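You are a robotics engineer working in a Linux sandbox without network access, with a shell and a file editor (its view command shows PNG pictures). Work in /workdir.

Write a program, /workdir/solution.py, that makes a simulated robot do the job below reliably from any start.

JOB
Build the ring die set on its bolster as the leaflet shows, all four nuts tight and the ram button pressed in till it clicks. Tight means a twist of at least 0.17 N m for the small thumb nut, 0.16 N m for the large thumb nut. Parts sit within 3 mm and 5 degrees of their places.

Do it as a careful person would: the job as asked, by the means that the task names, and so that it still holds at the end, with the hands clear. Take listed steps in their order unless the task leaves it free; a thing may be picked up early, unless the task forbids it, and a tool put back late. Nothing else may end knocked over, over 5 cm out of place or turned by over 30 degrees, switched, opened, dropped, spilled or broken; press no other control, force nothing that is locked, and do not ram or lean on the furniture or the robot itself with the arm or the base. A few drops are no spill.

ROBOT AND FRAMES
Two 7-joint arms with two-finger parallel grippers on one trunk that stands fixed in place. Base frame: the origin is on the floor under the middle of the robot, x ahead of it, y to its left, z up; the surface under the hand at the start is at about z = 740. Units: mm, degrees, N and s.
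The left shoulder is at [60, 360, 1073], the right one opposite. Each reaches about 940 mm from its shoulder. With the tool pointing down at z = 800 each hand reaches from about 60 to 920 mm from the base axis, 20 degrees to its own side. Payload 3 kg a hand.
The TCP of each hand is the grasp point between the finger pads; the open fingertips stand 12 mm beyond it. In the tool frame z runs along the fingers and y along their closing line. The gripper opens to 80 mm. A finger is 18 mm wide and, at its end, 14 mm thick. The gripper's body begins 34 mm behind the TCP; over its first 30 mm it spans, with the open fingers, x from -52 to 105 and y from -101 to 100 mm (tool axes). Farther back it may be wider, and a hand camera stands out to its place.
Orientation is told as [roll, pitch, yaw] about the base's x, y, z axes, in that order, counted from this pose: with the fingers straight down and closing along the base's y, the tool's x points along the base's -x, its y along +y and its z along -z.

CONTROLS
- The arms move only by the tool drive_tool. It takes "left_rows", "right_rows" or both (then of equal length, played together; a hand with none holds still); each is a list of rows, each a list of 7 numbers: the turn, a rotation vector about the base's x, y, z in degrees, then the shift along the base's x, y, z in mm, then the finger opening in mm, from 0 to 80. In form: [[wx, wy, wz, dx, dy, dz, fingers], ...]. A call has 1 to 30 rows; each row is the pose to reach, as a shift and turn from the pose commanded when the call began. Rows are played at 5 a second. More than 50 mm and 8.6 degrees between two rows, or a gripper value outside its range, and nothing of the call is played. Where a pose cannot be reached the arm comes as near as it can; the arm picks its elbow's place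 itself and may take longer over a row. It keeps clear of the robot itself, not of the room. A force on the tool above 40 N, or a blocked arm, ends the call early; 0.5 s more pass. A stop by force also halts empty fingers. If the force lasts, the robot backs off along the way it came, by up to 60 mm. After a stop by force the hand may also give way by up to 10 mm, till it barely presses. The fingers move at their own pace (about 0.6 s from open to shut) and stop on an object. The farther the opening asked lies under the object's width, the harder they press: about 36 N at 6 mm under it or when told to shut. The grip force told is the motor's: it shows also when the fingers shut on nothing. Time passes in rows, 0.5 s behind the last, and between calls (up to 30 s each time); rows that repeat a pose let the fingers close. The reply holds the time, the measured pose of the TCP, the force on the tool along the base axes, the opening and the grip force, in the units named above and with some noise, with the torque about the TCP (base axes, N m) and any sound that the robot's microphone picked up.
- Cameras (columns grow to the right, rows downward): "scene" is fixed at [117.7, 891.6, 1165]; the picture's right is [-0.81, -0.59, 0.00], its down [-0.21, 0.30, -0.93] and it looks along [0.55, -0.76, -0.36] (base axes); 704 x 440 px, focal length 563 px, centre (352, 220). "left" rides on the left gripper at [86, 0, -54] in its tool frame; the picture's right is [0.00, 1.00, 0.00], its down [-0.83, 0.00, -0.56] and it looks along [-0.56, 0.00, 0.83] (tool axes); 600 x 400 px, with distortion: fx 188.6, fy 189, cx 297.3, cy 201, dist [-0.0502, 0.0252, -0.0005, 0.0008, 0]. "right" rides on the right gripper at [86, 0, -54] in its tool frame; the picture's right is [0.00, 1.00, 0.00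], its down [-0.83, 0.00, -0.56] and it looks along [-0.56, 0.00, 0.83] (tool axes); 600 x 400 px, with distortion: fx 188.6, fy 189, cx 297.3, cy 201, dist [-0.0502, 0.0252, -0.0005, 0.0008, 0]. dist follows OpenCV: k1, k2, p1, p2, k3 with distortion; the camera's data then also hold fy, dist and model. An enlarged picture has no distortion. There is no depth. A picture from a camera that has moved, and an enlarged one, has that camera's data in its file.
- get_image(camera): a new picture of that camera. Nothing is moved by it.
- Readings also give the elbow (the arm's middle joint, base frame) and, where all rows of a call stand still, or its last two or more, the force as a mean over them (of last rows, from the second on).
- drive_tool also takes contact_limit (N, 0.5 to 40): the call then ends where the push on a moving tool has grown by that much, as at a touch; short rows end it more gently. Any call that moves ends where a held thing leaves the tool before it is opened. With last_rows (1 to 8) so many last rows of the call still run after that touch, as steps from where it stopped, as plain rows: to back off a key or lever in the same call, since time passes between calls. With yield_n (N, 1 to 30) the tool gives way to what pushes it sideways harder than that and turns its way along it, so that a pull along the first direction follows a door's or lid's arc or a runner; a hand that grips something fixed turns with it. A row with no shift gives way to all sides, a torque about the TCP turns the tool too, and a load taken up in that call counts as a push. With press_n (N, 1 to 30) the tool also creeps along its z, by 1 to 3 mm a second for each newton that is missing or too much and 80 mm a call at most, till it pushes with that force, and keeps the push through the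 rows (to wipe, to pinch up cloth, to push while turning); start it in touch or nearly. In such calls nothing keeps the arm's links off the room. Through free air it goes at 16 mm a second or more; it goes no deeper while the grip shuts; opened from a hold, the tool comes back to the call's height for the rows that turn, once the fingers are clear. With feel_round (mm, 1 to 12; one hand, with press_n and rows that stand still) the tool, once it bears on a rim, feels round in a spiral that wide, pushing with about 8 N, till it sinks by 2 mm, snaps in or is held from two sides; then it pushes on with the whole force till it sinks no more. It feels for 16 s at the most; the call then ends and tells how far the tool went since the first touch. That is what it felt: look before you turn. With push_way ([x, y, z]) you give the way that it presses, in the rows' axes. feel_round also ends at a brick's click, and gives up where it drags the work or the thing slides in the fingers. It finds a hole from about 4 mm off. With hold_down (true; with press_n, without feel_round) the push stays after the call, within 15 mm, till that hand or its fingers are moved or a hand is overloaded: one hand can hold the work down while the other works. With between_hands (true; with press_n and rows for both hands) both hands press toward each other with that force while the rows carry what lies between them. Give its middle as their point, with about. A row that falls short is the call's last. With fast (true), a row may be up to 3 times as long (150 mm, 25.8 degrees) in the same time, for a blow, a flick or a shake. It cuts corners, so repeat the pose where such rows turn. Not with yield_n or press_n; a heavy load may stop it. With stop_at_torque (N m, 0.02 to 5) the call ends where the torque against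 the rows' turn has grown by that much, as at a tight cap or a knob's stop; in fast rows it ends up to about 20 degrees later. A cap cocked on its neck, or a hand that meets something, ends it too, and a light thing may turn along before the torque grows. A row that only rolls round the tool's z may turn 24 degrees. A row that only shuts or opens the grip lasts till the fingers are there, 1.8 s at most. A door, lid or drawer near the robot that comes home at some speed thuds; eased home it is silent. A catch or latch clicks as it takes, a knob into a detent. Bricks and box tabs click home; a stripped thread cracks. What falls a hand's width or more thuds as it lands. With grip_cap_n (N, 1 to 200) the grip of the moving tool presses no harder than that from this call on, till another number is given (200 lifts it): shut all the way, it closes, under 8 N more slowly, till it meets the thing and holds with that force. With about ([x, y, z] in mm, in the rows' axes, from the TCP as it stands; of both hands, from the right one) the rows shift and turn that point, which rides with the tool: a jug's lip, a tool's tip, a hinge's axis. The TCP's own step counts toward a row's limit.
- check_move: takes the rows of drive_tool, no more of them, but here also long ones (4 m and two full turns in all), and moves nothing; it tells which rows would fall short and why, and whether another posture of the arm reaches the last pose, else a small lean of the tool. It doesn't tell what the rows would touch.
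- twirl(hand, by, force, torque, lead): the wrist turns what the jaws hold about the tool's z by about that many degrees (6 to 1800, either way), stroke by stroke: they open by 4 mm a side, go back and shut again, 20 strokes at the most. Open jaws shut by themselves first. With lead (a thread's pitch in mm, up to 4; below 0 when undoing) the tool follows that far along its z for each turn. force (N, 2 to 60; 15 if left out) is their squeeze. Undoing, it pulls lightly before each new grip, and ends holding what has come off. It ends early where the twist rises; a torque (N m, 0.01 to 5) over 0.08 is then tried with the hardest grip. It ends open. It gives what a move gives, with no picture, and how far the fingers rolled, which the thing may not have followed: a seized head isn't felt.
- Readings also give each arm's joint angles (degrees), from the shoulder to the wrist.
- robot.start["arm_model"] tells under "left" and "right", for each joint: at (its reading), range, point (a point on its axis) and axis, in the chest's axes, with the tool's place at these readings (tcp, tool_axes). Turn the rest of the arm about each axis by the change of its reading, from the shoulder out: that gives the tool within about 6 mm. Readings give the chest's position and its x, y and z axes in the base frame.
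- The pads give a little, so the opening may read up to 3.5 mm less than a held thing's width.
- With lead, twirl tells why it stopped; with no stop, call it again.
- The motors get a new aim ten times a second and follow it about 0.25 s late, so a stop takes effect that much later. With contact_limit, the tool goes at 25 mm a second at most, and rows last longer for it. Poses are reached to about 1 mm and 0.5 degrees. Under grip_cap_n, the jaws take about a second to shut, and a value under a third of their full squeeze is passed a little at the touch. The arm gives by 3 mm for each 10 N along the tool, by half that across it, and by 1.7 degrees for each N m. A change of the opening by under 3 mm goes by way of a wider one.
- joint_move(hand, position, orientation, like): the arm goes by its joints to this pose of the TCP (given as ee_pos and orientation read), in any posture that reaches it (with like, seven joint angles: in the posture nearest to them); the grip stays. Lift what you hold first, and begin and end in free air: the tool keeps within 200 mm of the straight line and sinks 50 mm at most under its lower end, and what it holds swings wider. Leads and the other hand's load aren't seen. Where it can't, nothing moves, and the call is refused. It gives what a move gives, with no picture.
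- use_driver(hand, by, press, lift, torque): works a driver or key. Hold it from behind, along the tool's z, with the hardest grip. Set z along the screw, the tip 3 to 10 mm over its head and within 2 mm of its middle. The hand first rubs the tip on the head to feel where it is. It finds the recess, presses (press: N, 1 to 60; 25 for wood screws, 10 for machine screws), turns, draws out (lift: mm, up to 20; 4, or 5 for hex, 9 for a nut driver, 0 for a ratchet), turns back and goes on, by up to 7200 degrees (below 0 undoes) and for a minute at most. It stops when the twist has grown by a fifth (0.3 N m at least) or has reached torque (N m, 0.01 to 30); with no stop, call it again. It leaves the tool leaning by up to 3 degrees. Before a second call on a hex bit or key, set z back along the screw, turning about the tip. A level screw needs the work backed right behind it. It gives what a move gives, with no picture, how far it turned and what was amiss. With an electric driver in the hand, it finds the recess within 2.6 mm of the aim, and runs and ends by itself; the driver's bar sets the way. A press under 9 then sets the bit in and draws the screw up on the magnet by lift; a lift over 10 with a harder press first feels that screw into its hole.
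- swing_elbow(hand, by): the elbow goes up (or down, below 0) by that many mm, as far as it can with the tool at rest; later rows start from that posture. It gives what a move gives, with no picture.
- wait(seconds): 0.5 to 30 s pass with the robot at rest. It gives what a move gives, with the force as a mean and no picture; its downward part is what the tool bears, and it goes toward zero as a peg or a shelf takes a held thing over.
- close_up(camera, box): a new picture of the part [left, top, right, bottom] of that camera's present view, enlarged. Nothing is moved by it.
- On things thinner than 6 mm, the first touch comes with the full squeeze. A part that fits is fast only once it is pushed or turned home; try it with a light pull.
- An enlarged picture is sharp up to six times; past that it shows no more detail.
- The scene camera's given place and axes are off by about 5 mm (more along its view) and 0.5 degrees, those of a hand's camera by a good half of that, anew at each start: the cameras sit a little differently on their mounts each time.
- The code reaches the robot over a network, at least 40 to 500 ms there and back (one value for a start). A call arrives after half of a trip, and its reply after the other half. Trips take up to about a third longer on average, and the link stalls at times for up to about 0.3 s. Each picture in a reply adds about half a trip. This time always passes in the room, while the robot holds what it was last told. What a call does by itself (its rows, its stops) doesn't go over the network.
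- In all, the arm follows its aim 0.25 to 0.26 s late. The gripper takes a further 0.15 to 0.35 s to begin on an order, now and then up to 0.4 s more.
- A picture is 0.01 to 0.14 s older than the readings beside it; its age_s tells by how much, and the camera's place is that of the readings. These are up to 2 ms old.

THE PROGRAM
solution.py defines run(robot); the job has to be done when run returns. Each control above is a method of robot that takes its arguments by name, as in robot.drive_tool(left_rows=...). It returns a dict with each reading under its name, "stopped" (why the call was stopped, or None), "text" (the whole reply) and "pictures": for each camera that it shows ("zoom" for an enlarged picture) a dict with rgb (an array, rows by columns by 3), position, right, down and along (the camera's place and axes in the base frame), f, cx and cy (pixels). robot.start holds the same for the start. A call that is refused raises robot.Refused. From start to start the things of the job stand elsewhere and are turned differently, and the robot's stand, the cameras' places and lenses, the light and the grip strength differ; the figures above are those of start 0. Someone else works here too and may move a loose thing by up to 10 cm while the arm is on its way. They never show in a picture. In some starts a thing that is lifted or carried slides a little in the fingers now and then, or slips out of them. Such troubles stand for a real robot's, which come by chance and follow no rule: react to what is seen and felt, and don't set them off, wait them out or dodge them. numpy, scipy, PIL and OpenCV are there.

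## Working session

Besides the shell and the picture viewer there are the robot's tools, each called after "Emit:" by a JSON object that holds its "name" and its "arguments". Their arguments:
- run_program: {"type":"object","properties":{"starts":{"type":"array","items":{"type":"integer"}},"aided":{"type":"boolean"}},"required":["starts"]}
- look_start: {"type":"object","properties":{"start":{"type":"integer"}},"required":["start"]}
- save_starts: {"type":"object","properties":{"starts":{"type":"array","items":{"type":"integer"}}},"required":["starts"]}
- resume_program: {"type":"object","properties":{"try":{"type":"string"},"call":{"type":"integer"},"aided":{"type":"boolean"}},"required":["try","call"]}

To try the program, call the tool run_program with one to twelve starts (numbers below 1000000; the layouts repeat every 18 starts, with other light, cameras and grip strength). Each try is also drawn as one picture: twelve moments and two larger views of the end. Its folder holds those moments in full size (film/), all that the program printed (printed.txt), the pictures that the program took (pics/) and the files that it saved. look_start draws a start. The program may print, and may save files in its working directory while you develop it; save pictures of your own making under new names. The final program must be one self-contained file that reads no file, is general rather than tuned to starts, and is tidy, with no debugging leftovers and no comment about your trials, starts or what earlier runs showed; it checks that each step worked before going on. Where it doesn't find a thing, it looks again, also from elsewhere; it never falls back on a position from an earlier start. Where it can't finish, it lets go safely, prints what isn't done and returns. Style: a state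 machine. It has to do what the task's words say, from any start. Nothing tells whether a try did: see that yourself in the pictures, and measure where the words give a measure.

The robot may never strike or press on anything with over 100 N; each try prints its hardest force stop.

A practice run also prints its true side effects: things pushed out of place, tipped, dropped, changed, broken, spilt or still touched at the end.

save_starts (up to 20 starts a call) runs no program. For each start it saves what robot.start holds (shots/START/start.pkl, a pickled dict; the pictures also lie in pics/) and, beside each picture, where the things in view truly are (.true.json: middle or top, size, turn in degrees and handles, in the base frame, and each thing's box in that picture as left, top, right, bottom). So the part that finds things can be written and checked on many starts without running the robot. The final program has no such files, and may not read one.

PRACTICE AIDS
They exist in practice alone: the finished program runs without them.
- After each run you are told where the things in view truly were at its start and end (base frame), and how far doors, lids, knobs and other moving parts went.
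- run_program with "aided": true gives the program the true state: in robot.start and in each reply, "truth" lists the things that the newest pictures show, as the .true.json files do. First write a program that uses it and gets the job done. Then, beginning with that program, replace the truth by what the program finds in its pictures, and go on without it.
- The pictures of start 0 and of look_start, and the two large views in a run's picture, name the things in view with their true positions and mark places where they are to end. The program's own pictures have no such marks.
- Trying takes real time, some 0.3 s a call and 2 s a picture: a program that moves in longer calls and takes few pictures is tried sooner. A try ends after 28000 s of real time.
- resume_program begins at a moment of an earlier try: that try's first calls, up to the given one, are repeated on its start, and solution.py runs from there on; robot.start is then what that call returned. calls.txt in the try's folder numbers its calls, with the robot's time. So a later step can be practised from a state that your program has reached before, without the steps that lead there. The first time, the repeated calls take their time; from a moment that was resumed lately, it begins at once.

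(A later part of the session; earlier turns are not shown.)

```bash
cd /workdir/dev; cat c_vision.py d_arm.py e_parts.py
```

```text
# ---------------------------------------------------------------- seeing

FAINT_EDGE = 4.0
EDGE_DOUBT = 0.25
INDEPENDENT_EDGES = 12


class View:
    """An enlarged picture from a hand's camera."""

    def __init__(self, picture, arm):
        self.arm = arm
        self.rgb = picture["rgb"]
        self.focal = picture["f"]
        self.centre = np.array([picture["cx"], picture["cy"]]) - 0.5
        self.reported, self.reading = camera_pose(picture), arm.pose
        self.fingers = Thing(finger_shape(arm.gap), self.tool)
        smooth = cv2.GaussianBlur(self.rgb.astype(np.float32), (0, 0), 0.8)
        self.tones = 100 * np.log(smooth + 40)

    @property
    def camera(self):
        return self.reported.shifted(-self.arm.camera_bias) @ self.arm.mount_error

    @property
    def tool(self):
        return self.reported.shifted(-self.arm.camera_bias) @ self.arm.mount.inverse()

    def project(self, points):
        local = self.camera.inverse()(points)
        return local[..., :2] / np.maximum(local[..., 2:], 1.0) * self.focal + self.centre

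    def inside(self, pixels, margin=3):
        return ((pixels > margin) & (pixels < np.array(self.rgb.shape[1::-1]) - 1 - margin)).all(-1)

    def sample(self, image, pixels):
        pixels = pixels.astype(np.float32)
        return cv2.remap(image, pixels[..., 0], pixels[..., 1], cv2.INTER_LINEAR,
                         borderMode=cv2.BORDER_REPLICATE)

    def plan(self, grid, level):
        """The picture laid out on a level plane, and the mask of what it covers."""
        camera = self.camera
        lens = np.array([[self.focal, 0, self.centre[0]], [0, self.focal, self.centre[1]], [0, 0, 1]])
        cell_to_ray = np.c_[X * grid.step, Y * grid.step, np.r_[grid.low, BENCH + level] - camera.p]
        warp = dict(M=lens @ camera.R.T @ cell_to_ray, dsize=grid.size,
                    flags=cv2.INTER_LINEAR | cv2.WARP_INVERSE_MAP)
        blur = 0.45 * grid.step * self.focal / (camera.p[2] - BENCH - level)
        tones = cv2.GaussianBlur(self.tones, (0, 0), blur) if blur > 0.9 else self.tones
        covered = cv2.warpPerspective(np.ones(tones.shape[:2], np.uint8), **warp)
        return (cv2.warpPerspective(tones, borderMode=cv2.BORDER_REPLICATE, **warp),
                cv2.erode(covered, np.ones((5, 5), np.uint8)).astype(np.float32))


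class Grid:
    """A rectangle of the bench, cut into square cells; keeps the edge maps made for it."""

    def __init__(self, views, low, high, step):
        self.views, self.low, self.step = views, np.array(low, float), step
        self.size = tuple(fft.next_fast_len(int(n)) for n in (np.array(high) - low) / step)
        self.spectra = {}

    def edge_spectrum(self, level):
        """Spectrum of the edges on a level plane: strength 0..1, phase twice their direction."""
        if level not in self.spectra:
            total, count = 0, 0.5
            for view in self.views:
                tones, covered = view.plan(self, level)
                gx, gy = (cv2.Sobel(tones, -1, *order, scale=1 / 8) for order in ((1, 0), (0, 1)))
                xx, yy, xy = (np.einsum("ijk,ijk->ij", a, b) for a, b in ((gx, gx), (gy, gy), (gx, gy)))
                total = total + covered * (xx - yy + 2j * xy) / (xx + yy + FAINT_EDGE ** 2)
                count = count + covered
            self.spectra[level] = fft.fft2((total / count).astype(np.complex64))
        return self.spectra[level]

    def match(self, outline, yaw):
        """For each cell, how well the edges agree with a level outline standing there."""
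        points, tangents = (v @ turn(UP * yaw).T for v in outline)
        phase = (tangents[:, 1] - 1j * tangents[:, 0]) ** 2
        cells = np.round(points[:, :2] / self.step).astype(int) % self.size
        spectrum = 0
        for level in np.unique(points[:, 2]):
            here = points[:, 2] == level
            stamp = np.zeros(self.size[::-1], np.complex64)
            np.add.at(stamp, (cells[here, 1], cells[here, 0]), phase[here])
            spectrum = spectrum + self.edge_spectrum(level) * np.conj(fft.fft2(stamp))
        return fft.ifft2(spectrum).real / len(points)

    def best_places(self, shape, count, rest=standing(0, 0), yaws=None):
        """The likeliest poses of a shape: its pose at rest, turned about the upright and shifted."""
        lying = 1 < rest.tilt < 179
        if yaws is None:
            yaws = np.arange(0, 180, 3.0) if shape.boxes else np.arange(0, 360, 10.0) if lying else [0.0]
        points, tangents = shape.edges(rest.inverse()(1e5 * UP), self.step / 2)
        points, tangents = rest(points) - BENCH * UP, tangents @ rest.R.T
        on_top = ~shape.hides(rest.inverse()(1e5 * UP), rest.inverse()(points + (BENCH + 0.5) * UP), grow=0.1)
        if lying:
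            points[:, 2] = 4 * np.round(points[:, 2] / 4)
            on_top = np.abs(tangents[:, 2]) < 0.7
        outline = points[on_top].round(2), tangents[on_top]
        best, best_yaw = np.full(self.size[::-1], -np.inf), np.zeros(self.size[::-1])
        for yaw in yaws:
            score = self.match(outline, yaw)
            best_yaw[score > best] = yaw
            best = np.maximum(best, score)
        apart = int(max(12, shape.radius / 2) / self.step) | 1
        rows, columns = np.nonzero(best == ndimage.maximum_filter(best, apart))
        order = np.argsort(-best[rows, columns])[:count]
        return [Pose((*(self.low + self.step * np.array([c, r])), 0), turn(UP * best_yaw[r, c])) @ rest
                for r, c in zip(rows[order], columns[order])]


class EdgeMatch:
    """The edges of a posed shape, matched to those in one view within reach (mm)."""

    def __init__(self, view, shape, pose, reach, screens=()):
        camera = view.camera
        scale = view.focal / np.linalg.norm(pose.p - camera.p)
        points, tangents = shape.edges(pose.inverse()(camera.p), np.clip(2.5 / scale, 0.8, 3.0))
        points, tangents = pose(points), tangents @ pose.R.T
        pixels = view.project(points)
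        usable = view.inside(pixels)
        for screen in (view.fingers, *screens):
            usable &= ~screen.hides(camera.p, points)
        self.share = usable.mean() if len(usable) else 0.0
        points, tangents, pixels = points[usable], tangents[usable], pixels[usable]
        self.count = len(points)
        self.offset, self.weight, self.support = np.zeros(0), np.zeros(0), 0.0
        self.by_pose = self.by_camera = np.zeros((0, 6))
        if not self.count:
            return
        along = view.project(points + 0.1 * tangents) - pixels
        normal = np.c_[-along[:, 1], along[:, 0]] / np.maximum(np.hypot(*along.T), 1e-9)[:, None]
        span = max(1.5, reach * scale)
        self.offset, strength = self.nearest_edges(view, pixels, normal, span)
        self.weight = strength / (1 + (self.offset / max(0.6, span / 3)) ** 2)
        self.weight *= INDEPENDENT_EDGES * self.share / self.count / max(0.55, EDGE_DOUBT * scale) ** 2
        self.support = float(np.mean(strength * (np.abs(self.offset) < max(1.0, 0.6 * scale))))
        local = camera.inverse()(points)
        slope = np.c_[normal, -(normal * local[:, :2]).sum(1) / local[:, 2]] * view.focal / local[:, 2:]
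        in_base = slope @ camera.R.T
        self.by_pose = np.c_[in_base, np.radians(np.cross(points - pose.p, in_base))]
        self.by_camera = -np.c_[slope, np.radians(np.cross(local, slope))]

    @staticmethod
    def nearest_edges(view, pixels, normal, span):
        """Offset (pixels, along the normal) and strength (0..1) of the best edge near each pixel."""
        steps = np.arange(-np.ceil(span) - 1, np.ceil(span) + 1.1, 0.5)
        line = pixels[:, None] + normal[:, None] * steps[:, None]
        side = np.c_[normal[:, 1], -normal[:, 0]][:, None]
        left, middle, right = (view.sample(view.tones, line + k * side) for k in (-1, 0, 1))
        profile = (left + middle + right) / 3
        across = np.linalg.norm(profile[:, 2:] - profile[:, :-2], axis=2)
        lengthwise = np.linalg.norm(right - left, axis=2)[:, 2:-2] / 2
        before, here, after = across[:, :-2], across[:, 1:-1], across[:, 2:]
        steps = steps[2:-2]
        strength = ((here >= before) & (here > after)) * here ** 2 / (
            here ** 2 + FAINT_EDGE ** 2 + 4 * lengthwise ** 2)
        pick = np.arange(len(pixels)), np.argmax(strength * here ** 0.25 * np.exp(-(steps / span) ** 2), 1)
        bend = np.minimum(before[pick] - 2 * here[pick] + after[pick], -1e-6)
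        return steps[pick[1]] + np.clip(0.25 * (before[pick] - after[pick]) / bend, -0.5, 0.5), strength[pick]


def solve_weighted(slopes, offsets, weights, moved, spread):
    """One least-squares step that also pulls what has moved so far back, by its expected spread."""
    pull = 1 / np.asarray(spread, float) ** 2
    weighted = slopes * weights[:, None]
    return np.linalg.solve(weighted.T @ slopes + np.diag(pull), weighted.T @ offsets - pull * moved)


def fit(views, shape, pose, spread, screens=(), reaches=(3, 2, 1.5, 1, 0.7, 0.7)):
    """Fits a shape to the views.  Spread: how freely it may shift and turn along the base's axes.

    Returns its pose and the share of its edges that the views bear out.
    """
    moved, support = np.zeros(6), 0.0
    for reach in reaches:
        matches = [m for m in (EdgeMatch(v, shape, pose, reach, screens) for v in views) if m.share > 0.3]
        if not matches:
            return pose, 0.0
        support = np.average([m.support for m in matches], weights=[m.share for m in matches])
        step = solve_weighted(np.vstack([m.by_pose for m in matches]), np.hstack([m.offset for m in matches]),
                              np.hstack([m.weight for m in matches]), moved, np.maximum(spread, 1e-4))
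        moved += step
        pose = pose.turned(step[3:], pose.p).shifted(step[:3])
    return pose, support


def calibrate(views, shape, pose):
    """Finds how each camera really sits on its hand, from views of one shape.  Returns the shape's pose."""
    arms = list(dict.fromkeys(view.arm for view in views))
    for arm in arms:
        own = [view for view in views if view.arm is arm]
        slopes = np.vstack([np.c_[np.eye(3), view.reading.R] for view in own])
        offsets = np.hstack([view.reported.p - view.reading(arm.mount.p) for view in own])
        found = solve_weighted(slopes, offsets, np.full(len(offsets), 25.0), np.zeros(6), [0.6] * 6)
        arm.camera_bias, arm.mount = found[:3], arm.mount.shifted(found[3:])
    moved = np.zeros(6 + 6 * len(arms))
    spread = [9, 9, 0.3, 0.01, 0.01, 5] + [3, 3, 3, 0.3, 0.3, 0.3] * len(arms)
    for reach in np.geomspace(9, 0.7, 16):
        matches = [(view.arm, EdgeMatch(view, shape, pose, reach)) for view in views]
        slopes = [np.hstack([m.by_pose] + [m.by_camera * (arm is other) for other in arms]) for arm, m in matches]
        step = solve_weighted(np.vstack(slopes), np.hstack([m.offset for _, m in matches]),
                              np.hstack([m.weight for _, m in matches]), moved, spread)
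        moved += step
        pose = pose.turned(step[3:6], pose.p).shifted(step[:3])
        for arm, change in zip(arms, step[6:].reshape(-1, 6)):
            arm.mount_error = arm.mount_error @ Pose(change[:3], turn(change[3:]))
    return standing(*pose.p[:2], yaw=heading(pose.R[:, 0]))


# ---------------------------------------------------------------- the arms

FINGERS_DOWN = np.diag([-1.0, 1.0, -1.0])
WIDE_OPEN = 80.0
SHUT = 0.0
SURVEY_LEVEL = 326.0


class Trouble(Exception):
    """The job cannot go on."""


class Slipped(Exception):
    """What a hand held has left its fingers."""


def tool_pose(place, yaw=0.0, lean=(0, 0, 0)):
    """Pose of a tool that is turned by yaw and then leant by a rotation vector."""
    return Pose(place, turn(lean) @ turn(UP * yaw) @ FINGERS_DOWN)


def leant_tool(yaw, lean):
    """A tool at the origin that leans about its closing line; forward, which lifts the camera, is positive."""
    return tool_pose((0, 0, 0), yaw, turn(UP * yaw) @ Y * -lean)


def lean_of(tool):
    return unit(np.cross(-UP, tool.axis)) * angle_between(-UP, tool.axis)


def camera_pose(picture):
    axes = np.c_[picture["right"], picture["down"], picture["along"]]
    return Pose(picture["position"], Rotation.from_matrix(axes).as_matrix())


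def row_poses(start, goal):
    """The poses that lead from start to goal in steps that each fit into one row."""
    swing, shift = turn_vector(goal.R @ start.R.T), goal.p - start.p
    rolls = np.linalg.norm(np.cross(swing, start.axis)) < 0.01 and np.linalg.norm(shift) < 0.01
    count = int(max(np.linalg.norm(shift) / 49, np.linalg.norm(swing) / (23 if rolls else 8.4))) + 1
    return [start.turned(swing * n / count, start.p).shifted(shift * n / count) for n in range(1, count + 1)]


class Arm:
    """One arm with its gripper and camera.  Pose is where the tool reads to be, aim where it was sent."""

    def __init__(self, robot, side):
        self.robot, self.side = robot, side
        self.sign = 1 if side == "left" else -1
        self.shoulder = np.add(robot.start["chest position"], robot.start["arm_model"][side]["point"][0])
        self.home = tool_pose((420, 480 * self.sign, BENCH + SURVEY_LEVEL))
        self.sounds = set()
        self.note(robot.start)
        self.aim, self.doubt, self.opening = self.pose, 1.0, WIDE_OPEN
        self.lens = robot.start["pictures"][side]
        self.mount = self.pose.inverse() @ camera_pose(self.lens)
        self.camera_bias, self.mount_error = np.zeros(3), Pose()

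    def note(self, reply):
        read = {key[len(self.side) + 1:]: value for key, value in reply.items() if key.startswith(self.side)}
        axes = Rotation.from_euler("xyz", read["orientation"], degrees=True).as_matrix()
        self.pose = Pose(read["ee_pos"], axes @ FINGERS_DOWN)
        self.force = np.array(read.get("mean force", read["ft_force"]))
        self.twist = read["moment"][2]
        self.gap = read["finger_gap"]
        self.sounds |= {sound for sound in ("click", "crack") if sound in reply.get("text", "")}
        self.reply = reply  #D
        noted(self, reply)  #D

    # ---- reach

    def bearing(self, place):
        return heading(place - self.shoulder)

    def wrist_turn(self, tool):
        """How far the last joint stands from the middle of its range."""
        yaw = heading((turn(-lean_of(tool)) @ tool.R @ FINGERS_DOWN)[:, 0])
        return (yaw - self.bearing(tool.p) + 45 * self.sign + 180) % 360 - 180

    def yaw(self, tool):
        return self.wrist_turn(tool) + self.bearing(tool.p) - 45 * self.sign

    def wrist(self, tool):
        flange = tool.p - 207 * tool.axis
        outward = flange - self.shoulder
        return flange - 88 * unit(outward - (outward @ tool.axis) * tool.axis)

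    def stretch(self, tool):
        return np.linalg.norm(self.wrist(tool) - self.shoulder)

    def reaches(self, tool):
        return self.sign * tool.p[1] > -270 and 250 < self.stretch(tool) < 718 and abs(self.wrist_turn(tool)) < 142

    def confirms(self, tool):
        """Whether the robot agrees that a leaning or far pose can be reached from above."""
        if tool.tilt > 172 and self.stretch(tool) < 700:
            return True
        above = tool.shifted(50 * UP)
        poses = self.line(self.aim, above)[::-4][::-1] + [tool]
        reply = self.robot.check_move(**{self.side + "_rows": [self.row(pose, self.opening) for pose in poses]})
        if "every row" not in reply["text"]: log("unconfirmed", self.side, tool.p, "yaw", self.yaw(tool), "lean", lean_of(tool), len(poses), reply["text"][:250])  #D
        return "every row is in reach" in reply["text"]

    # ---- moving

    def line(self, start, goal, step=45.0):
        """Poses that lead straight from start to goal, easing in and out."""
        first, last = (np.r_[t.p, self.yaw(t), lean_of(t)] for t in (start, goal))
        change = last - first
        rows = max(np.linalg.norm(change[:3]) / step, (abs(change[3]) + np.linalg.norm(change[4:])) / 8, 1)
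        paces = np.ones(int(np.ceil(rows)) + (rows > 2))
        paces[[0, -1]] = 0.5
        between = first + np.outer(np.cumsum(paces) / paces.sum(), change)
        return [tool_pose(q[:3], q[3], q[4:]) for q in between]

    def route(self, *goals, step=45.0):
        return [pose for start, goal in zip((self.aim, *goals), goals) for pose in self.line(start, goal, step)]

    def row(self, pose, opening):
        return [float(v) for v in (*turn_vector(pose.R @ self.aim.R.T), *(pose.p - self.aim.p), opening)]

    def drive(self, poses, openings=None, **options):
        """Plays poses and finger openings as rows.  Returns why it was stopped, or None."""
        openings = np.broadcast_to(self.opening if openings is None else openings, len(poses))
        todo = list(zip(poses, np.minimum(openings, WIDE_OPEN)))
        while todo:
            rows, last = [], self.aim
            while todo and len(rows) < 30 and np.linalg.norm(rows[-1][:3] if rows else 0) < 150:
                pose, self.opening = todo[0]
                steps = row_poses(last, pose)
                if len(steps) == 1:
                    del todo[0]
                last = steps[0]
                rows.append(self.row(last, self.opening))
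            reply = self.robot.drive_tool(**{self.side + "_rows": rows}, **options)
            self.note(reply)
            if reply["stopped"]:
                self.lose_track()
                if "left the tool" in reply["stopped"]:
                    raise Slipped
                return reply["stopped"]
            self.aim = last
            self.keep_track()
        return None

    def lose_track(self):
        self.aim, self.doubt = self.pose, 2.0

    def keep_track(self):
        """The readings scatter about the commanded pose; in free air they refine what is known of it."""
        miss = self.pose.p - self.aim.p
        if np.linalg.norm(self.force[:2]) > 4 or not -9 < self.force[2] < 4:
            return
        if np.linalg.norm(miss) > 5:
            self.lose_track()
            return
        share = self.doubt / (self.doubt + 1)
        self.aim = self.aim.turned(share * turn_vector(self.pose.R @ self.aim.R.T), self.aim.p).shifted(share * miss)
        self.doubt = self.doubt * (1 - share) + 0.005

    def go(self, *goals, opening=None, step=45.0, **options):
        return self.drive(self.route(*goals, step=step) + [goals[-1]], opening, **options)

    def rise(self, height, step=20.0):
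        return self.go(self.aim.shifted(height * UP), step=step)

    def set_fingers(self, opening):
        self.drive([self.aim] * 3, opening)

    def press(self, force, rows=3, **options):
        """Pushes along the fingers, where the tool stands."""
        self.drive([self.aim] * rows, press_n=force, **options)
        self.lose_track()

    # ---- looking

    def picture(self, box):
        reply = self.robot.close_up(camera=self.side, box=[int(round(v)) for v in box])
        return View(reply["pictures"]["zoom"], self)

    def look(self, points):
        """An enlarged picture that takes in the points."""
        local = (self.pose @ self.mount).inverse()(points)
        ray = local[:, :2] / np.maximum(local[:, 2:], 20)
        ray *= 1 + self.lens["dist"][0] * np.minimum((ray ** 2).sum(1, keepdims=True), 1) / 2
        pixels = ray * self.lens["f"] + (self.lens["cx"], self.lens["cy"])
        whole = np.array(self.lens["rgb"].shape[1::-1])
        half = whole * np.clip(np.max((np.ptp(pixels, axis=0) + 12) / whole), 1 / 6, 1) / 2
        middle = np.clip((pixels.min(0) + pixels.max(0)) / 2, half, whole - half)
        return self.picture([*(middle - half), *(middle + half)])

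    def facing(self, target, distance, yaw, lean):
        """Tool pose whose camera sees the target from that distance."""
        tool = leant_tool(yaw, lean)
        return tool.shifted(target - (tool @ self.mount)(distance * unit(np.array([0, -0.15, 1]))))


# ---------------------------------------------------------------- the die set

def turned_part(*steps, bore=0.0):
    """A round part of (radius, top) steps from the foot up."""
    feet = [0.0] + [top for _, top in steps]
    return Shape([(0, 0, r, foot, top) for (r, top), foot in zip(steps, feet)],
                 rims=[(0, 0, bore, z) for z in (0, feet[-1]) if bore])


def plate(length, width, height, *holes):
    """A flat part with (place, radius) holes along its length."""
    return Shape(boxes=[(0, 0, length / 2, width / 2, 0, height)],
                 rims=[(x, 0, r, height) for x, r in holes])


CENTRE = [(0, 0)]
STUDS = [(46, 0), (-46, 0)]
POSTS = [(0, 58), (0, -58)]
BOLSTER_PLATE = (0, 0, 68, 85, 0, 20)
BOLSTER = Shape(
    [(*at, *size) for at in POSTS for size in ((8, 20, 121), (3.85, 121, 141.5))]
    + [(*at, *size) for at in STUDS for size in ((8.8, 20, 38), (2.8, 38, 61))],
    [BOLSTER_PLATE, (0, 96, 12, 11, 0, 8), (0, -96, 12, 11, 0, 8)], [(0, 0, 11.6, 20)])
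LEAFLET = Shape(boxes=[(150, 0, 150, 210, -1, 0)])
LEAFLET_STAND = Pose((0, 0, 5.5), turn(-60.5 * Y))
LEAFLET_FOOT = Shape(boxes=[(90, 0, 90, 210, 0, 6)])


@dataclass(eq=False)
class Kind:
    """A kind of part, with the way it is held and where it goes."""
    name: str
    shape: Shape
    colour: str
    seats: list = ()            # places on the bolster
    level: float = 0.0          # of its foot when it sits there
    entry: float = 0.0          # level of the top of what it goes onto
    grip_floor: float = 0.0     # height over its foot down to which the fingers reach
    grip_shift: float = 0.0     # of the grasp point toward the camera's side
    yaw: float = 0.0
    pitch: float = 0.0          # of its thread

    @cached_property
    def reversible(self):
        return len(self.shape.cylinders) < 2

    @cached_property
    def rests(self):
        """The poses in which it can rest on the bench, the upright one first."""
        return [self.shape.grounded(turn(Y * tilt)) for tilt in np.unique(self.shape.settles)
                if tilt < 180 or not self.reversible]


ROD = Kind("core rod", turned_part((11.2, 7.6), (5, 79)), "steel", CENTRE, 13, 20, 60)
PAD = Kind("pressure pad", turned_part((16.9, 10), bore=6.9), "green", CENTRE, 20, 93, 2.5)
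LOWER_PUNCH = Kind("lower punch", turned_part((15, 8), (7.9, 50), bore=5.7), "steel", CENTRE, 30, 93, 34)
STRAP = Kind("clamp strap", plate(120, 34, 8, (-46, 4.2), (0, 9), (46, 4.2)), "black", CENTRE, 38, 93, 2, -36)
SMALL_NUT = Kind("small thumb nut", turned_part((7.4, 5.5), (12, 15.2), bore=3.4), "white", STUDS, 46, 61, 6,
                 pitch=1.0)
SPRING = Kind("die spring", turned_part((14, 42), bore=9.7), "red", POSTS, 20, 141.5, 30)
BUSH = Kind("guide bush", turned_part((14.8, 5), (11.3, 16.6), bore=8.7), "brass", POSTS, 62, 141.5, 7.5)
DIE_PLATE = Kind("die plate", plate(152, 54, 12, (-58, 12.2), (0, 17.7), (58, 12.2)), "steel",
                 CENTRE, 67, 141.5, 2.5, 6, 90)
RING_DIE = Kind("ring die", turned_part((16.8, 12), (20.9, 23.7), bore=9.7), "black", CENTRE, 67, 93, 14.5)
COLLAR = Kind("stop collar", turned_part((15, 35), bore=9.7), "black", POSTS, 78.7, 141.5, 22)
TOP_PLATE = Kind("top plate", plate(152, 44, 10, (-58, 8.7), (0, 8.7), (58, 8.7)), "blue",
                 CENTRE, 113.6, 141.5, 2.5, 0, 90)
LARGE_NUT = Kind("large thumb nut", turned_part((9.8, 5.5), (15.4, 15.2), bore=4.5), "brass", POSTS, 123.6, 141.5, 6,
                 pitch=1.25)
UPPER_PUNCH = Kind("upper punch", turned_part((8, 37), (14, 49), bore=6.4), "steel", CENTRE, 86.6, 124, 39)
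BUTTON = Kind("ram button", turned_part((6, 8.4), (12.6, 20.2)), "black", CENTRE, 127.2, 136, 11)
HOLDER = Kind("holder", plate(120, 48, 28.4, (-34, 8.7), (34, 8.7)), "steel")
SOCKETS = [Pose((x, 0, 20)) for x in (-34, 34)]
LEAFLET_ORDER = [ROD, PAD, LOWER_PUNCH, STRAP, SMALL_NUT, SPRING, BUSH, DIE_PLATE, RING_DIE, COLLAR,
                 TOP_PLATE, LARGE_NUT, UPPER_PUNCH, BUTTON]
```

```bash
cd /workdir/dev; cat f_find.py g_plan.py
```

```text
# ---------------------------------------------------------------- finding things

# How freely a fit may shift and turn a thing.
ON_BENCH = [6, 6, 0, 0, 0, 8]
ON_PIN = [0.3, 0.3, 3, 0.3, 0.3, 0.5]
IN_FINGERS = [0.3, 0.3, 3, 1.5, 1.5, 0.3]
# Red less green, blue less green and brightness, each against the bench top around the part.
COLOURS = {"steel": (-15, 18, 0), "black": (-17, 22, -50), "white": (-16, 19, 43), "green": (-67, -13, 5),
           "red": (43, 13, -56), "brass": (3, -24, -30), "blue": (-52, 58, -15)}
# Scores from which a thing counts as seen, and as seen for sure.
SEEN, SURE = 0.33, 0.45


@dataclass(eq=False)
class Thing:
    """A part where it was last seen, or something else that is in the way."""
    shape: Shape
    pose: Pose
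    kind: Kind = None
    score: float = 1.0
    views: list = ()    # from nearby, if it had to be searched for

    @property
    def middle(self):
        return self.pose(self.shape.middle)

    @property
    def top(self):
        return self.bounds()[1][2] - BENCH

    @property
    def tall(self):
        return self.top > 55

    def distance(self, points):
        return self.shape.distance(self.pose.inverse()(points))

    def bounds(self):
        corners = self.pose(list(itertools.product(*self.shape.bounds.T)))
        return corners.min(0), corners.max(0)

    def hides(self, eye, points):
        back = self.pose.inverse()
        return self.shape.hides(back(eye), back(points), grow=0.6)

    def overlaps(self, other):
        if {self.kind, other.kind} == {HOLDER, BUTTON}:
            return False
        return (np.linalg.norm(self.pose.p - other.pose.p) < self.shape.radius + other.shape.radius + 80
                and min(b.distance(a.pose(a.shape.core)).min(initial=9)
                        for a, b in ((self, other), (other, self))) < 0)

    def reversed(self):
        """The same part in the same place with its other end up."""
        return replace(self, pose=self.pose @ Pose(UP * self.shape.height, turn(180 * X)))


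def off_colour(views, thing, colour):
    """How far a thing's colour is from the one named; up to 1 is a match."""
    core = thing.pose(thing.shape.core)
    around = circle_points(*thing.middle[:2], thing.shape.radius + 25, BENCH, 6)[0]
    samples = []
    for view in views:
        patches = [pixels[view.inside(pixels)] for pixels in (view.project(core), view.project(around))]
        if len(patches[0]) > 0.6 * len(core) and len(patches[1]) > 4:
            own, bench = (np.median(view.sample(view.tones, pixels[None])[0], 0) for pixels in patches)
            red, green, blue = own - bench
            samples.append((red - green, blue - green, green))
    if not samples:
        return 1.0
    return np.linalg.norm((np.median(samples, 0) - COLOURS[colour]) / (16, 16, 50))


def showing(views, point, screens=()):
    return [view for view in views if view.inside(view.project(point), -15)
            and not any(screen.hides(view.camera.p, point[None])[0] for screen in screens)]


def screening(things, part):
    """Those of the things that are tall or near enough to hide some of the part."""
    return [thing for thing in things if thing.distance(part.middle[None])[0] < thing.top + part.shape.radius]


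def rate(views, guess, others):
    """The guessed part as it best fits the views nearby, with a score for its edges and its colour."""
    screens = screening(others, guess)
    views = showing(views, guess.middle + 8 * UP, screens)
    pose, support = fit(views, guess.shape, guess.pose, ON_BENCH, screens, reaches=(4, 2.5, 1.5, 1))
    seen = replace(guess, pose=pose)
    seen.score = support - 0.25 * max(0.0, off_colour(views, seen, guess.kind.colour) - 1)
    return seen


def has_gone(views, part, others):
    """Whether the views show the part's place without the part."""
    return bool(showing(views, part.middle, screening(others, part))) and rate(views, part, others).score < 0.25


def find_on_pin(views, kind, seat, others):
    """The part at whatever height it is best seen between its seat and the top of its pin."""
    screens = screening(others, Thing(kind.shape, seat))
    rises = np.arange(0, kind.entry + 2 - kind.level, 2.5)
    fits = [fit(views, kind.shape, seat.shifted(rise * UP), ON_PIN, screens, (2, 1.5, 1, 0.7)) for rise in rises]
    pose, support = max(fits, key=lambda result: result[1] + 0.05 * (result[0].level < kind.level + 2))
    return Thing(kind.shape, pose, kind, support)


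def floors(grid, known):
    """(level, thing) of the flat tops within the grid on which a fallen part may lie."""
    high = grid.low + grid.step * np.array(grid.size)
    return [(round(thing.pose.level + thing.shape.boxes[0][5]), thing) for thing in known
            if thing.shape.boxes and thing.pose.tilt < 5
            and (thing.bounds()[0][:2] < high).all() and (thing.bounds()[1][:2] > grid.low).all()]


def guesses(grid, kind, known, count, fallen):
    """Likely poses of a kind of part: upright on the bench or, if it may have fallen, any way up on anything."""
    tops = [(0, None)] + (floors(grid, known) if fallen and kind is not HOLDER else [])
    for rest, (level, floor) in itertools.product(kind.rests if fallen else kind.rests[:1], tops):
        things = (Thing(kind.shape, pose, kind) for pose in grid.best_places(kind.shape, 100, rest.shifted(level * UP)))
        free = (thing for thing in things if not any(thing.overlaps(other) for other in known)
                and (floor is None or floor.distance(np.array([[*thing.middle[:2], BENCH + level - 1]]))[0] < 0)
                and showing(grid.views, thing.middle))
        yield from itertools.islice(free, count if floor is None else 1)


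def find_parts(grid, wanted, known, fallen):
    """The best matches for the wanted kinds (a Counter), clear of the known things."""
    sightings = [rate(grid.views, guess, known)
                 for kind, count in wanted.items() for guess in guesses(grid, kind, known, 5 + count, fallen)]
    holders = sorted((thing for thing in known + sightings if thing.kind is HOLDER), key=lambda thing: -thing.score)
    if wanted[BUTTON] and holders:
        sightings += [rate(grid.views, Thing(BUTTON.shape, holders[0].pose @ socket, BUTTON), known)
                      for socket in SOCKETS]
    found = []
    for sighting in sorted(sightings, key=lambda thing: -thing.score):
        lacking = wanted[sighting.kind] > sum(thing.kind is sighting.kind for thing in found)
        if lacking and sighting.score > SEEN and not any(sighting.overlaps(thing) for thing in found):
            found.append(sighting)
    return found


def find_bolster(views):
    """Its pose and how well it is borne out.  Each camera is taken alone, as they do not agree yet."""
    results = []
    for arm in dict.fromkeys(view.arm for view in views):
        own = [view for view in views if view.arm is arm]
        for guess in Grid(own, *WORK_AREA, 4).best_places(Shape(boxes=[BOLSTER_PLATE]), 8):
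            pose, support = fit(showing(own, guess.p), BOLSTER, guess, ON_BENCH, reaches=(8, 6, 4, 3, 2))
            results.append((pose, support - 0.25 * max(0.0, off_colour(own, Thing(BOLSTER, pose), "black") - 1)))
    pose, support = max(results, key=lambda result: result[1])
    return standing(*pose.p[:2], yaw=(heading(pose.R[:, 0]) + 90) % 180 - 90), support


def find_leaflet(views, bolster):
    """The card's pose and how well it is borne out."""
    x, _, top = LEAFLET_STAND((300, 0, 0))
    rails = Shape(boxes=[(0, 0, 0.5, 210, 0, LEAFLET_STAND.p[2]), (x, 0, 0.5, 210, top - 1, top)])
    grid = Grid(views, bolster.p[:2] + (60, -500), bolster.p[:2] + (560, 500), 3)
    return max((fit(views, LEAFLET, guess @ LEAFLET_STAND, [9, 30, 1, 0, 0.5, 5],
                    reaches=(30, 20, 12, 8, 5, 3, 2))
                for guess in grid.best_places(rails, 10, yaws=np.arange(-30, 31, 1.0))),
               key=lambda result: result[1])


# ---------------------------------------------------------------- room for the hand

PALM = 34.0
FINGERTIP = 12.0
HALF_FINGER = 9.0
HAND = Shape([(0, 0, 32, -100, -62), (0, 0, 46, -160, -100), (0, 0, 55, -290, -160)],
             [(0, 0, 19, 101, -46, -PALM), (0, 0, 23, 101, -100, -46), (0, 0, 26, 45, -100, -55),
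              (0, 0, 34, 101, -150, -100), (-41, 0, 11, 18, -79, -43), (42, 0, 13, 6, -100, -77),
              (67, 0, 13, 6, -90, -64), (93, 0, 17, 14, -81, -47)])
# The middle of the palm is left out: it comes close to the pin that a part is threaded on.
HAND_POINTS = np.array([p for p in HAND.surface(5) if np.linalg.norm(p - (0, 0, -PALM)) > 21])
HAND_DEPTH = {lean: -leant_tool(0, lean)(HAND_POINTS)[:, 2].min() for lean in range(-60, 66)}
FINGER_POINTS = Shape(boxes=[(0, 7, 9.5, 7, -PALM, FINGERTIP)]).surface(3.5)
FINGER_POINTS[:, 1] *= np.interp(FINGER_POINTS[:, 2], (-22, FINGERTIP), (26.4 / 14, 1))
WRIST_POINTS = Shape([(0, 0, 60, -60, 60)]).surface(15)
AMPLE = 25.0
HOVER = 60.0


@dataclass(eq=False)
class Reach:
    """A pose that an arm might take.  Hold is the pose of the part in the tool's frame."""
    cost: float
    arm: Arm
    tool: Pose
    opening: float
    hold: Pose = None


def finger_shape(opening):
    return Shape(boxes=[(0, side * (opening / 2 + thick / 2), 10.5, thick / 2, z0, z1) for side in (1, -1)
                        for thick, z0, z1 in ((19, -2, FINGERTIP + 0.5), (26, -PALM, -2))])


def clearance(points, things):
    """Least distance from the points to the things; anything over AMPLE counts as AMPLE."""
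    least, low, high = AMPLE, points.min(0) - AMPLE, points.max(0) + AMPLE
    for thing in things:
        first, last = thing.bounds()
        if (first < high).all() and (last > low).all():
            near = points[((points > first - AMPLE) & (points < last + AMPLE)).all(1)]
            least = thing.distance(near).min(initial=least)
    return least


def room(arm, tool, opening, things):
    """Clearance of the fingers and of the rest of the hand."""
    finger = FINGER_POINTS + Y * opening / 2
    wrist = arm.wrist(tool)
    forearm = [WRIST_POINTS + wrist + reach * unit(arm.shoulder - wrist) for reach in (0, 120, 240)]
    body = np.vstack([tool(HAND_POINTS), *forearm])
    return (clearance(tool(np.vstack([finger, finger * (1, -1, 1)])), things),
            min(clearance(body, things), body[:, 2].min() - BENCH))


def ranked(reaches, things):
    """Yields those that are clear of the things, as is the way up, the best by cost and clearance first."""
    queue = sorted((reach.cost, n, False, reach) for n, reach in enumerate(reaches))
    while queue:
        cost, n, measured, reach = heapq.heappop(queue)
        if measured:
            yield replace(reach, cost=cost)
            continue
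        fingers = body = AMPLE
        for rise in (0, 40, 80):
            fingers, body = np.minimum((fingers, body), room(reach.arm, reach.tool.shifted(rise * UP), reach.opening, things))
            if fingers < 1 or body < 2:
                break
        else:
            cramp = 0.1 * max(0, 12 - fingers) ** 2 + 0.1 * max(0, 18 - body) ** 2
            heapq.heappush(queue, (cost + cramp, n, True, reach))


def best(reaches, things, tries=25):
    """The best of the reaches that is clear of the things and that the robot can take, or None."""
    return next((reach for reach in itertools.islice(ranked(reaches, things), tries)
                 if reach.arm.confirms(reach.tool)), None)


def within_reach(arm, tools, opening, hold=None, cost=0.0, rise=HOVER):
    """Reaches for those of the tool poses that the arm can come down to, dearer where they strain it."""
    for tool in tools:
        if arm.reaches(tool) and arm.reaches(tool.shifted(rise * UP)):
            strain = (0.01 * abs(arm.yaw(tool) - arm.yaw(arm.aim)) + 0.1 * max(0, abs(arm.wrist_turn(tool)) - 120)
                      + 0.5 * max(0, arm.stretch(tool) - 700))
            yield Reach(cost + strain, arm, tool, opening, hold)


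def spun(tool, about, step):
    """The tool pose turned all the way round the upright through a point."""
    return [tool.turned(UP * yaw, about) for yaw in np.arange(0, 360, step)]


def plan_route(arm, goal, opening, things, load, lowest):
    """Via points of a clear way to the goal, or None.  Load: points of what is held, in the tool's frame."""
    hanging = np.vstack([FINGER_POINTS, HAND_POINTS, load])

    def clear_by(tool):
        own = min(room(arm, tool, opening, things))
        return min(own, clearance(tool(load), things)) if len(load) else own

    def via(tool, level, pull=0):
        short = BENCH + level - tool(hanging)[:, 2].min()
        return tool.shifted(UP * max(0.0, short) - pull * unit((tool.p - arm.shoulder) * (1, 1, 0)))

    def apart(tool, other):
        return np.linalg.norm((tool.p - other.p)[:2]) + np.linalg.norm(turn_vector(tool.R @ other.R.T))

    start = arm.aim
    ends = [(tool, clear_by(tool) - 1.5) for tool in (start, goal)]
    ways = sorted(itertools.product(range(lowest, 400, 40), (0, 80, 160)), key=sum)
    for margin, (level, pull) in itertools.product((18, 8, 2), [(0, 0)] * int(apart(start, goal) < 20) + ways):
        pulled = [via(tool, level, pull) for tool in (start, goal) if pull and arm.stretch(tool) > 560]
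        goals = [start]
        for tool in (via(start, level), *pulled, via(goal, level), goal):
            if np.linalg.norm(tool.p - goals[-1].p) > 1 or tool is goal:
                goals.append(tool)
        poses = arm.route(*goals[1:], step=15)
        if all(250 < arm.stretch(tool) < max(720, arm.stretch(start) + 1) for tool in poses) and all(
                clear_by(tool) >= min([margin] + [have + max(0, apart(tool, end) - 5) / 3 for end, have in ends])
                for tool in poses):
            return goals[1:]
    return None


# ---------------------------------------------------------------- ways to hold a part

def overhang(tool, direction):
    """How far the fingertips stand out from the grasp point in a direction."""
    return FINGERTIP * (tool.axis @ direction) + HALF_FINGER * abs(tool.R[:, 0] @ direction)


def grasp_pose(part, yaw, lean=0.0, shift=0.0):
    """Tool pose on a part that rests any way up.  The fingers' closing line is level."""
    shape, pose, tool = part.shape, part.pose, leant_tool(yaw, lean)
    if abs(tool.R[:, 1] @ pose.axis) > 0.5:
        height = shape.height / 2
    elif pose.tilt > 120:
        height = np.mean(max(shape.cylinders, key=lambda cylinder: cylinder[2])[3:])
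    else:
        height = part.kind.grip_floor + overhang(tool, -pose.axis)
    place = pose(height * UP) - turn(UP * yaw) @ X * shift
    place[2] = max(place[2], pose(shape.skin)[:, 2].min() + 1.5 + overhang(tool, -UP))
    return tool.shifted(place)


def held_width(shape, hold):
    """The width that the fingers close on."""
    points = hold(shape.skin)
    between = (np.abs(points[:, 0]) < HALF_FINGER) & (points[:, 2] < FINGERTIP)
    return 2 * np.abs(points[between, 1]).max(initial=0)


def grasps(arms, part, tool):
    """The reaches for a grasp and for its likes round the part.  Arms: what each arm costs."""
    hold = tool.inverse() @ part.pose
    width = held_width(part.shape, hold)
    if part.pose.tilt > 1:
        width = max(width, 2 * part.shape.radius)
    step = 360 if 1 < part.pose.tilt < 179 else 180 if part.shape.boxes else 7.5
    if width + 10 < WIDE_OPEN:
        tools = spun(tool, part.pose.p, step)
        for arm, cost in arms.items():
            yield from within_reach(arm, tools, width + 10, hold, cost)


def upright_grasp(part):
    """The grasp with which a standing part goes into its seat."""
    return grasp_pose(part, heading(part.pose.R[:, 0]), shift=part.kind.grip_shift)


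def moving_grasps(arms, part):
    """All the reaches with which a part can be moved elsewhere, the cheaper the nearer it gets to standing."""
    kind, lying = part.kind, 1 < part.pose.tilt < 179
    ends = [part, part.reversed()] if lying and kind.reversible else [part]
    quarters = (0, 90, 180, 270) if abs(part.pose.tilt - 90) < 10 else (0, 180) if lying else (0,)
    shifts = (0, 36, -36) if part.shape.boxes else (0,)
    for end, quarter, lean, shift in itertools.product(ends, quarters, range(-50, 51, 5), shifts):
        tool = grasp_pose(end, heading(end.pose.axis if lying else end.pose.R[:, 0]) + quarter, lean, shift)
        hold = tool.inverse() @ end.pose
        if tool.level > HAND_DEPTH[lean] + 2 and HAND.distance(hold(part.shape.skin)).min() > 2:
            cost = righting(kind, hold)[0] + 0.1 * abs(lean) + 0.1 * abs(shift)
            yield from grasps({arm: cost for arm in arms}, end, tool)


def righting(kind, hold):
    """(cost, tool, tilt at rest) of the best way to put a held part down at the origin so that it stands."""
    ways = []
    for lean, depth in HAND_DEPTH.items():
        pose = kind.shape.grounded(leant_tool(0, lean).R @ hold.R)
        tool, tilt = pose @ hold.inverse(), round(pose.tilt)
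        drop = max(0.0, overhang(tool, -UP) + 1 - tool.level, depth + 5 - tool.level)
        rest = kind.shape.settles[max(0, tilt - 4):tilt + 5].max()
        cost = rest / 2 + 0.3 * abs(tilt - rest) + 2 * drop + 0.05 * abs(lean)
        ways.append((cost, tool.shifted(drop * UP), rest))
    return min(ways, key=lambda way: way[0])


def pressing_poses(arm, place, lean):
    """Tool poses, leaning away from the shoulder, in which the shut fingertips touch a place from above."""
    tips = [(x, y, FINGERTIP) for x in (-HALF_FINGER, HALF_FINGER) for y in (-14, 14)]
    for yaw in arm.bearing(place) + np.arange(0, 360, 15):
        tool = tool_pose((0, 0, 0), yaw, turn(UP * arm.bearing(place)) @ Y * -lean)
        corners = tool(tips)
        yield tool.shifted(place - corners[corners[:, 2] < corners[:, 2].min() + 0.5].mean(0))


def slide_path(press, part, arms, things):
    """Shifts that lead a flat part over the bench, clear of the things, to where it is easy to grip, or None."""
    paths, visited = deque([[np.zeros(3)]]), {(0, 0, 0)}
    while paths and len(paths[0]) < 20:
        path = paths.popleft()
        there = replace(part, pose=part.pose.shifted(path[-1]))
        pick = next(ranked(grasps(dict.fromkeys(arms, 0), there, upright_grasp(there)), things), None)
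        if pick and pick.cost < 8:
            return path
        for step in sorted(itertools.product((0, -15, 15), (0, -15, 15), [0]), key=np.linalg.norm):
            shift = path[-1] + step
            if tuple(shift) not in visited:
                visited.add(tuple(shift))
                tool = press.tool.shifted(shift)
                if (clearance(part.pose(part.shape.skin) + shift, things) > 5 and press.arm.reaches(tool)
                        and min(room(press.arm, tool, SHUT, things)) > 3):
                    paths.append(path + [shift])
    return None
```

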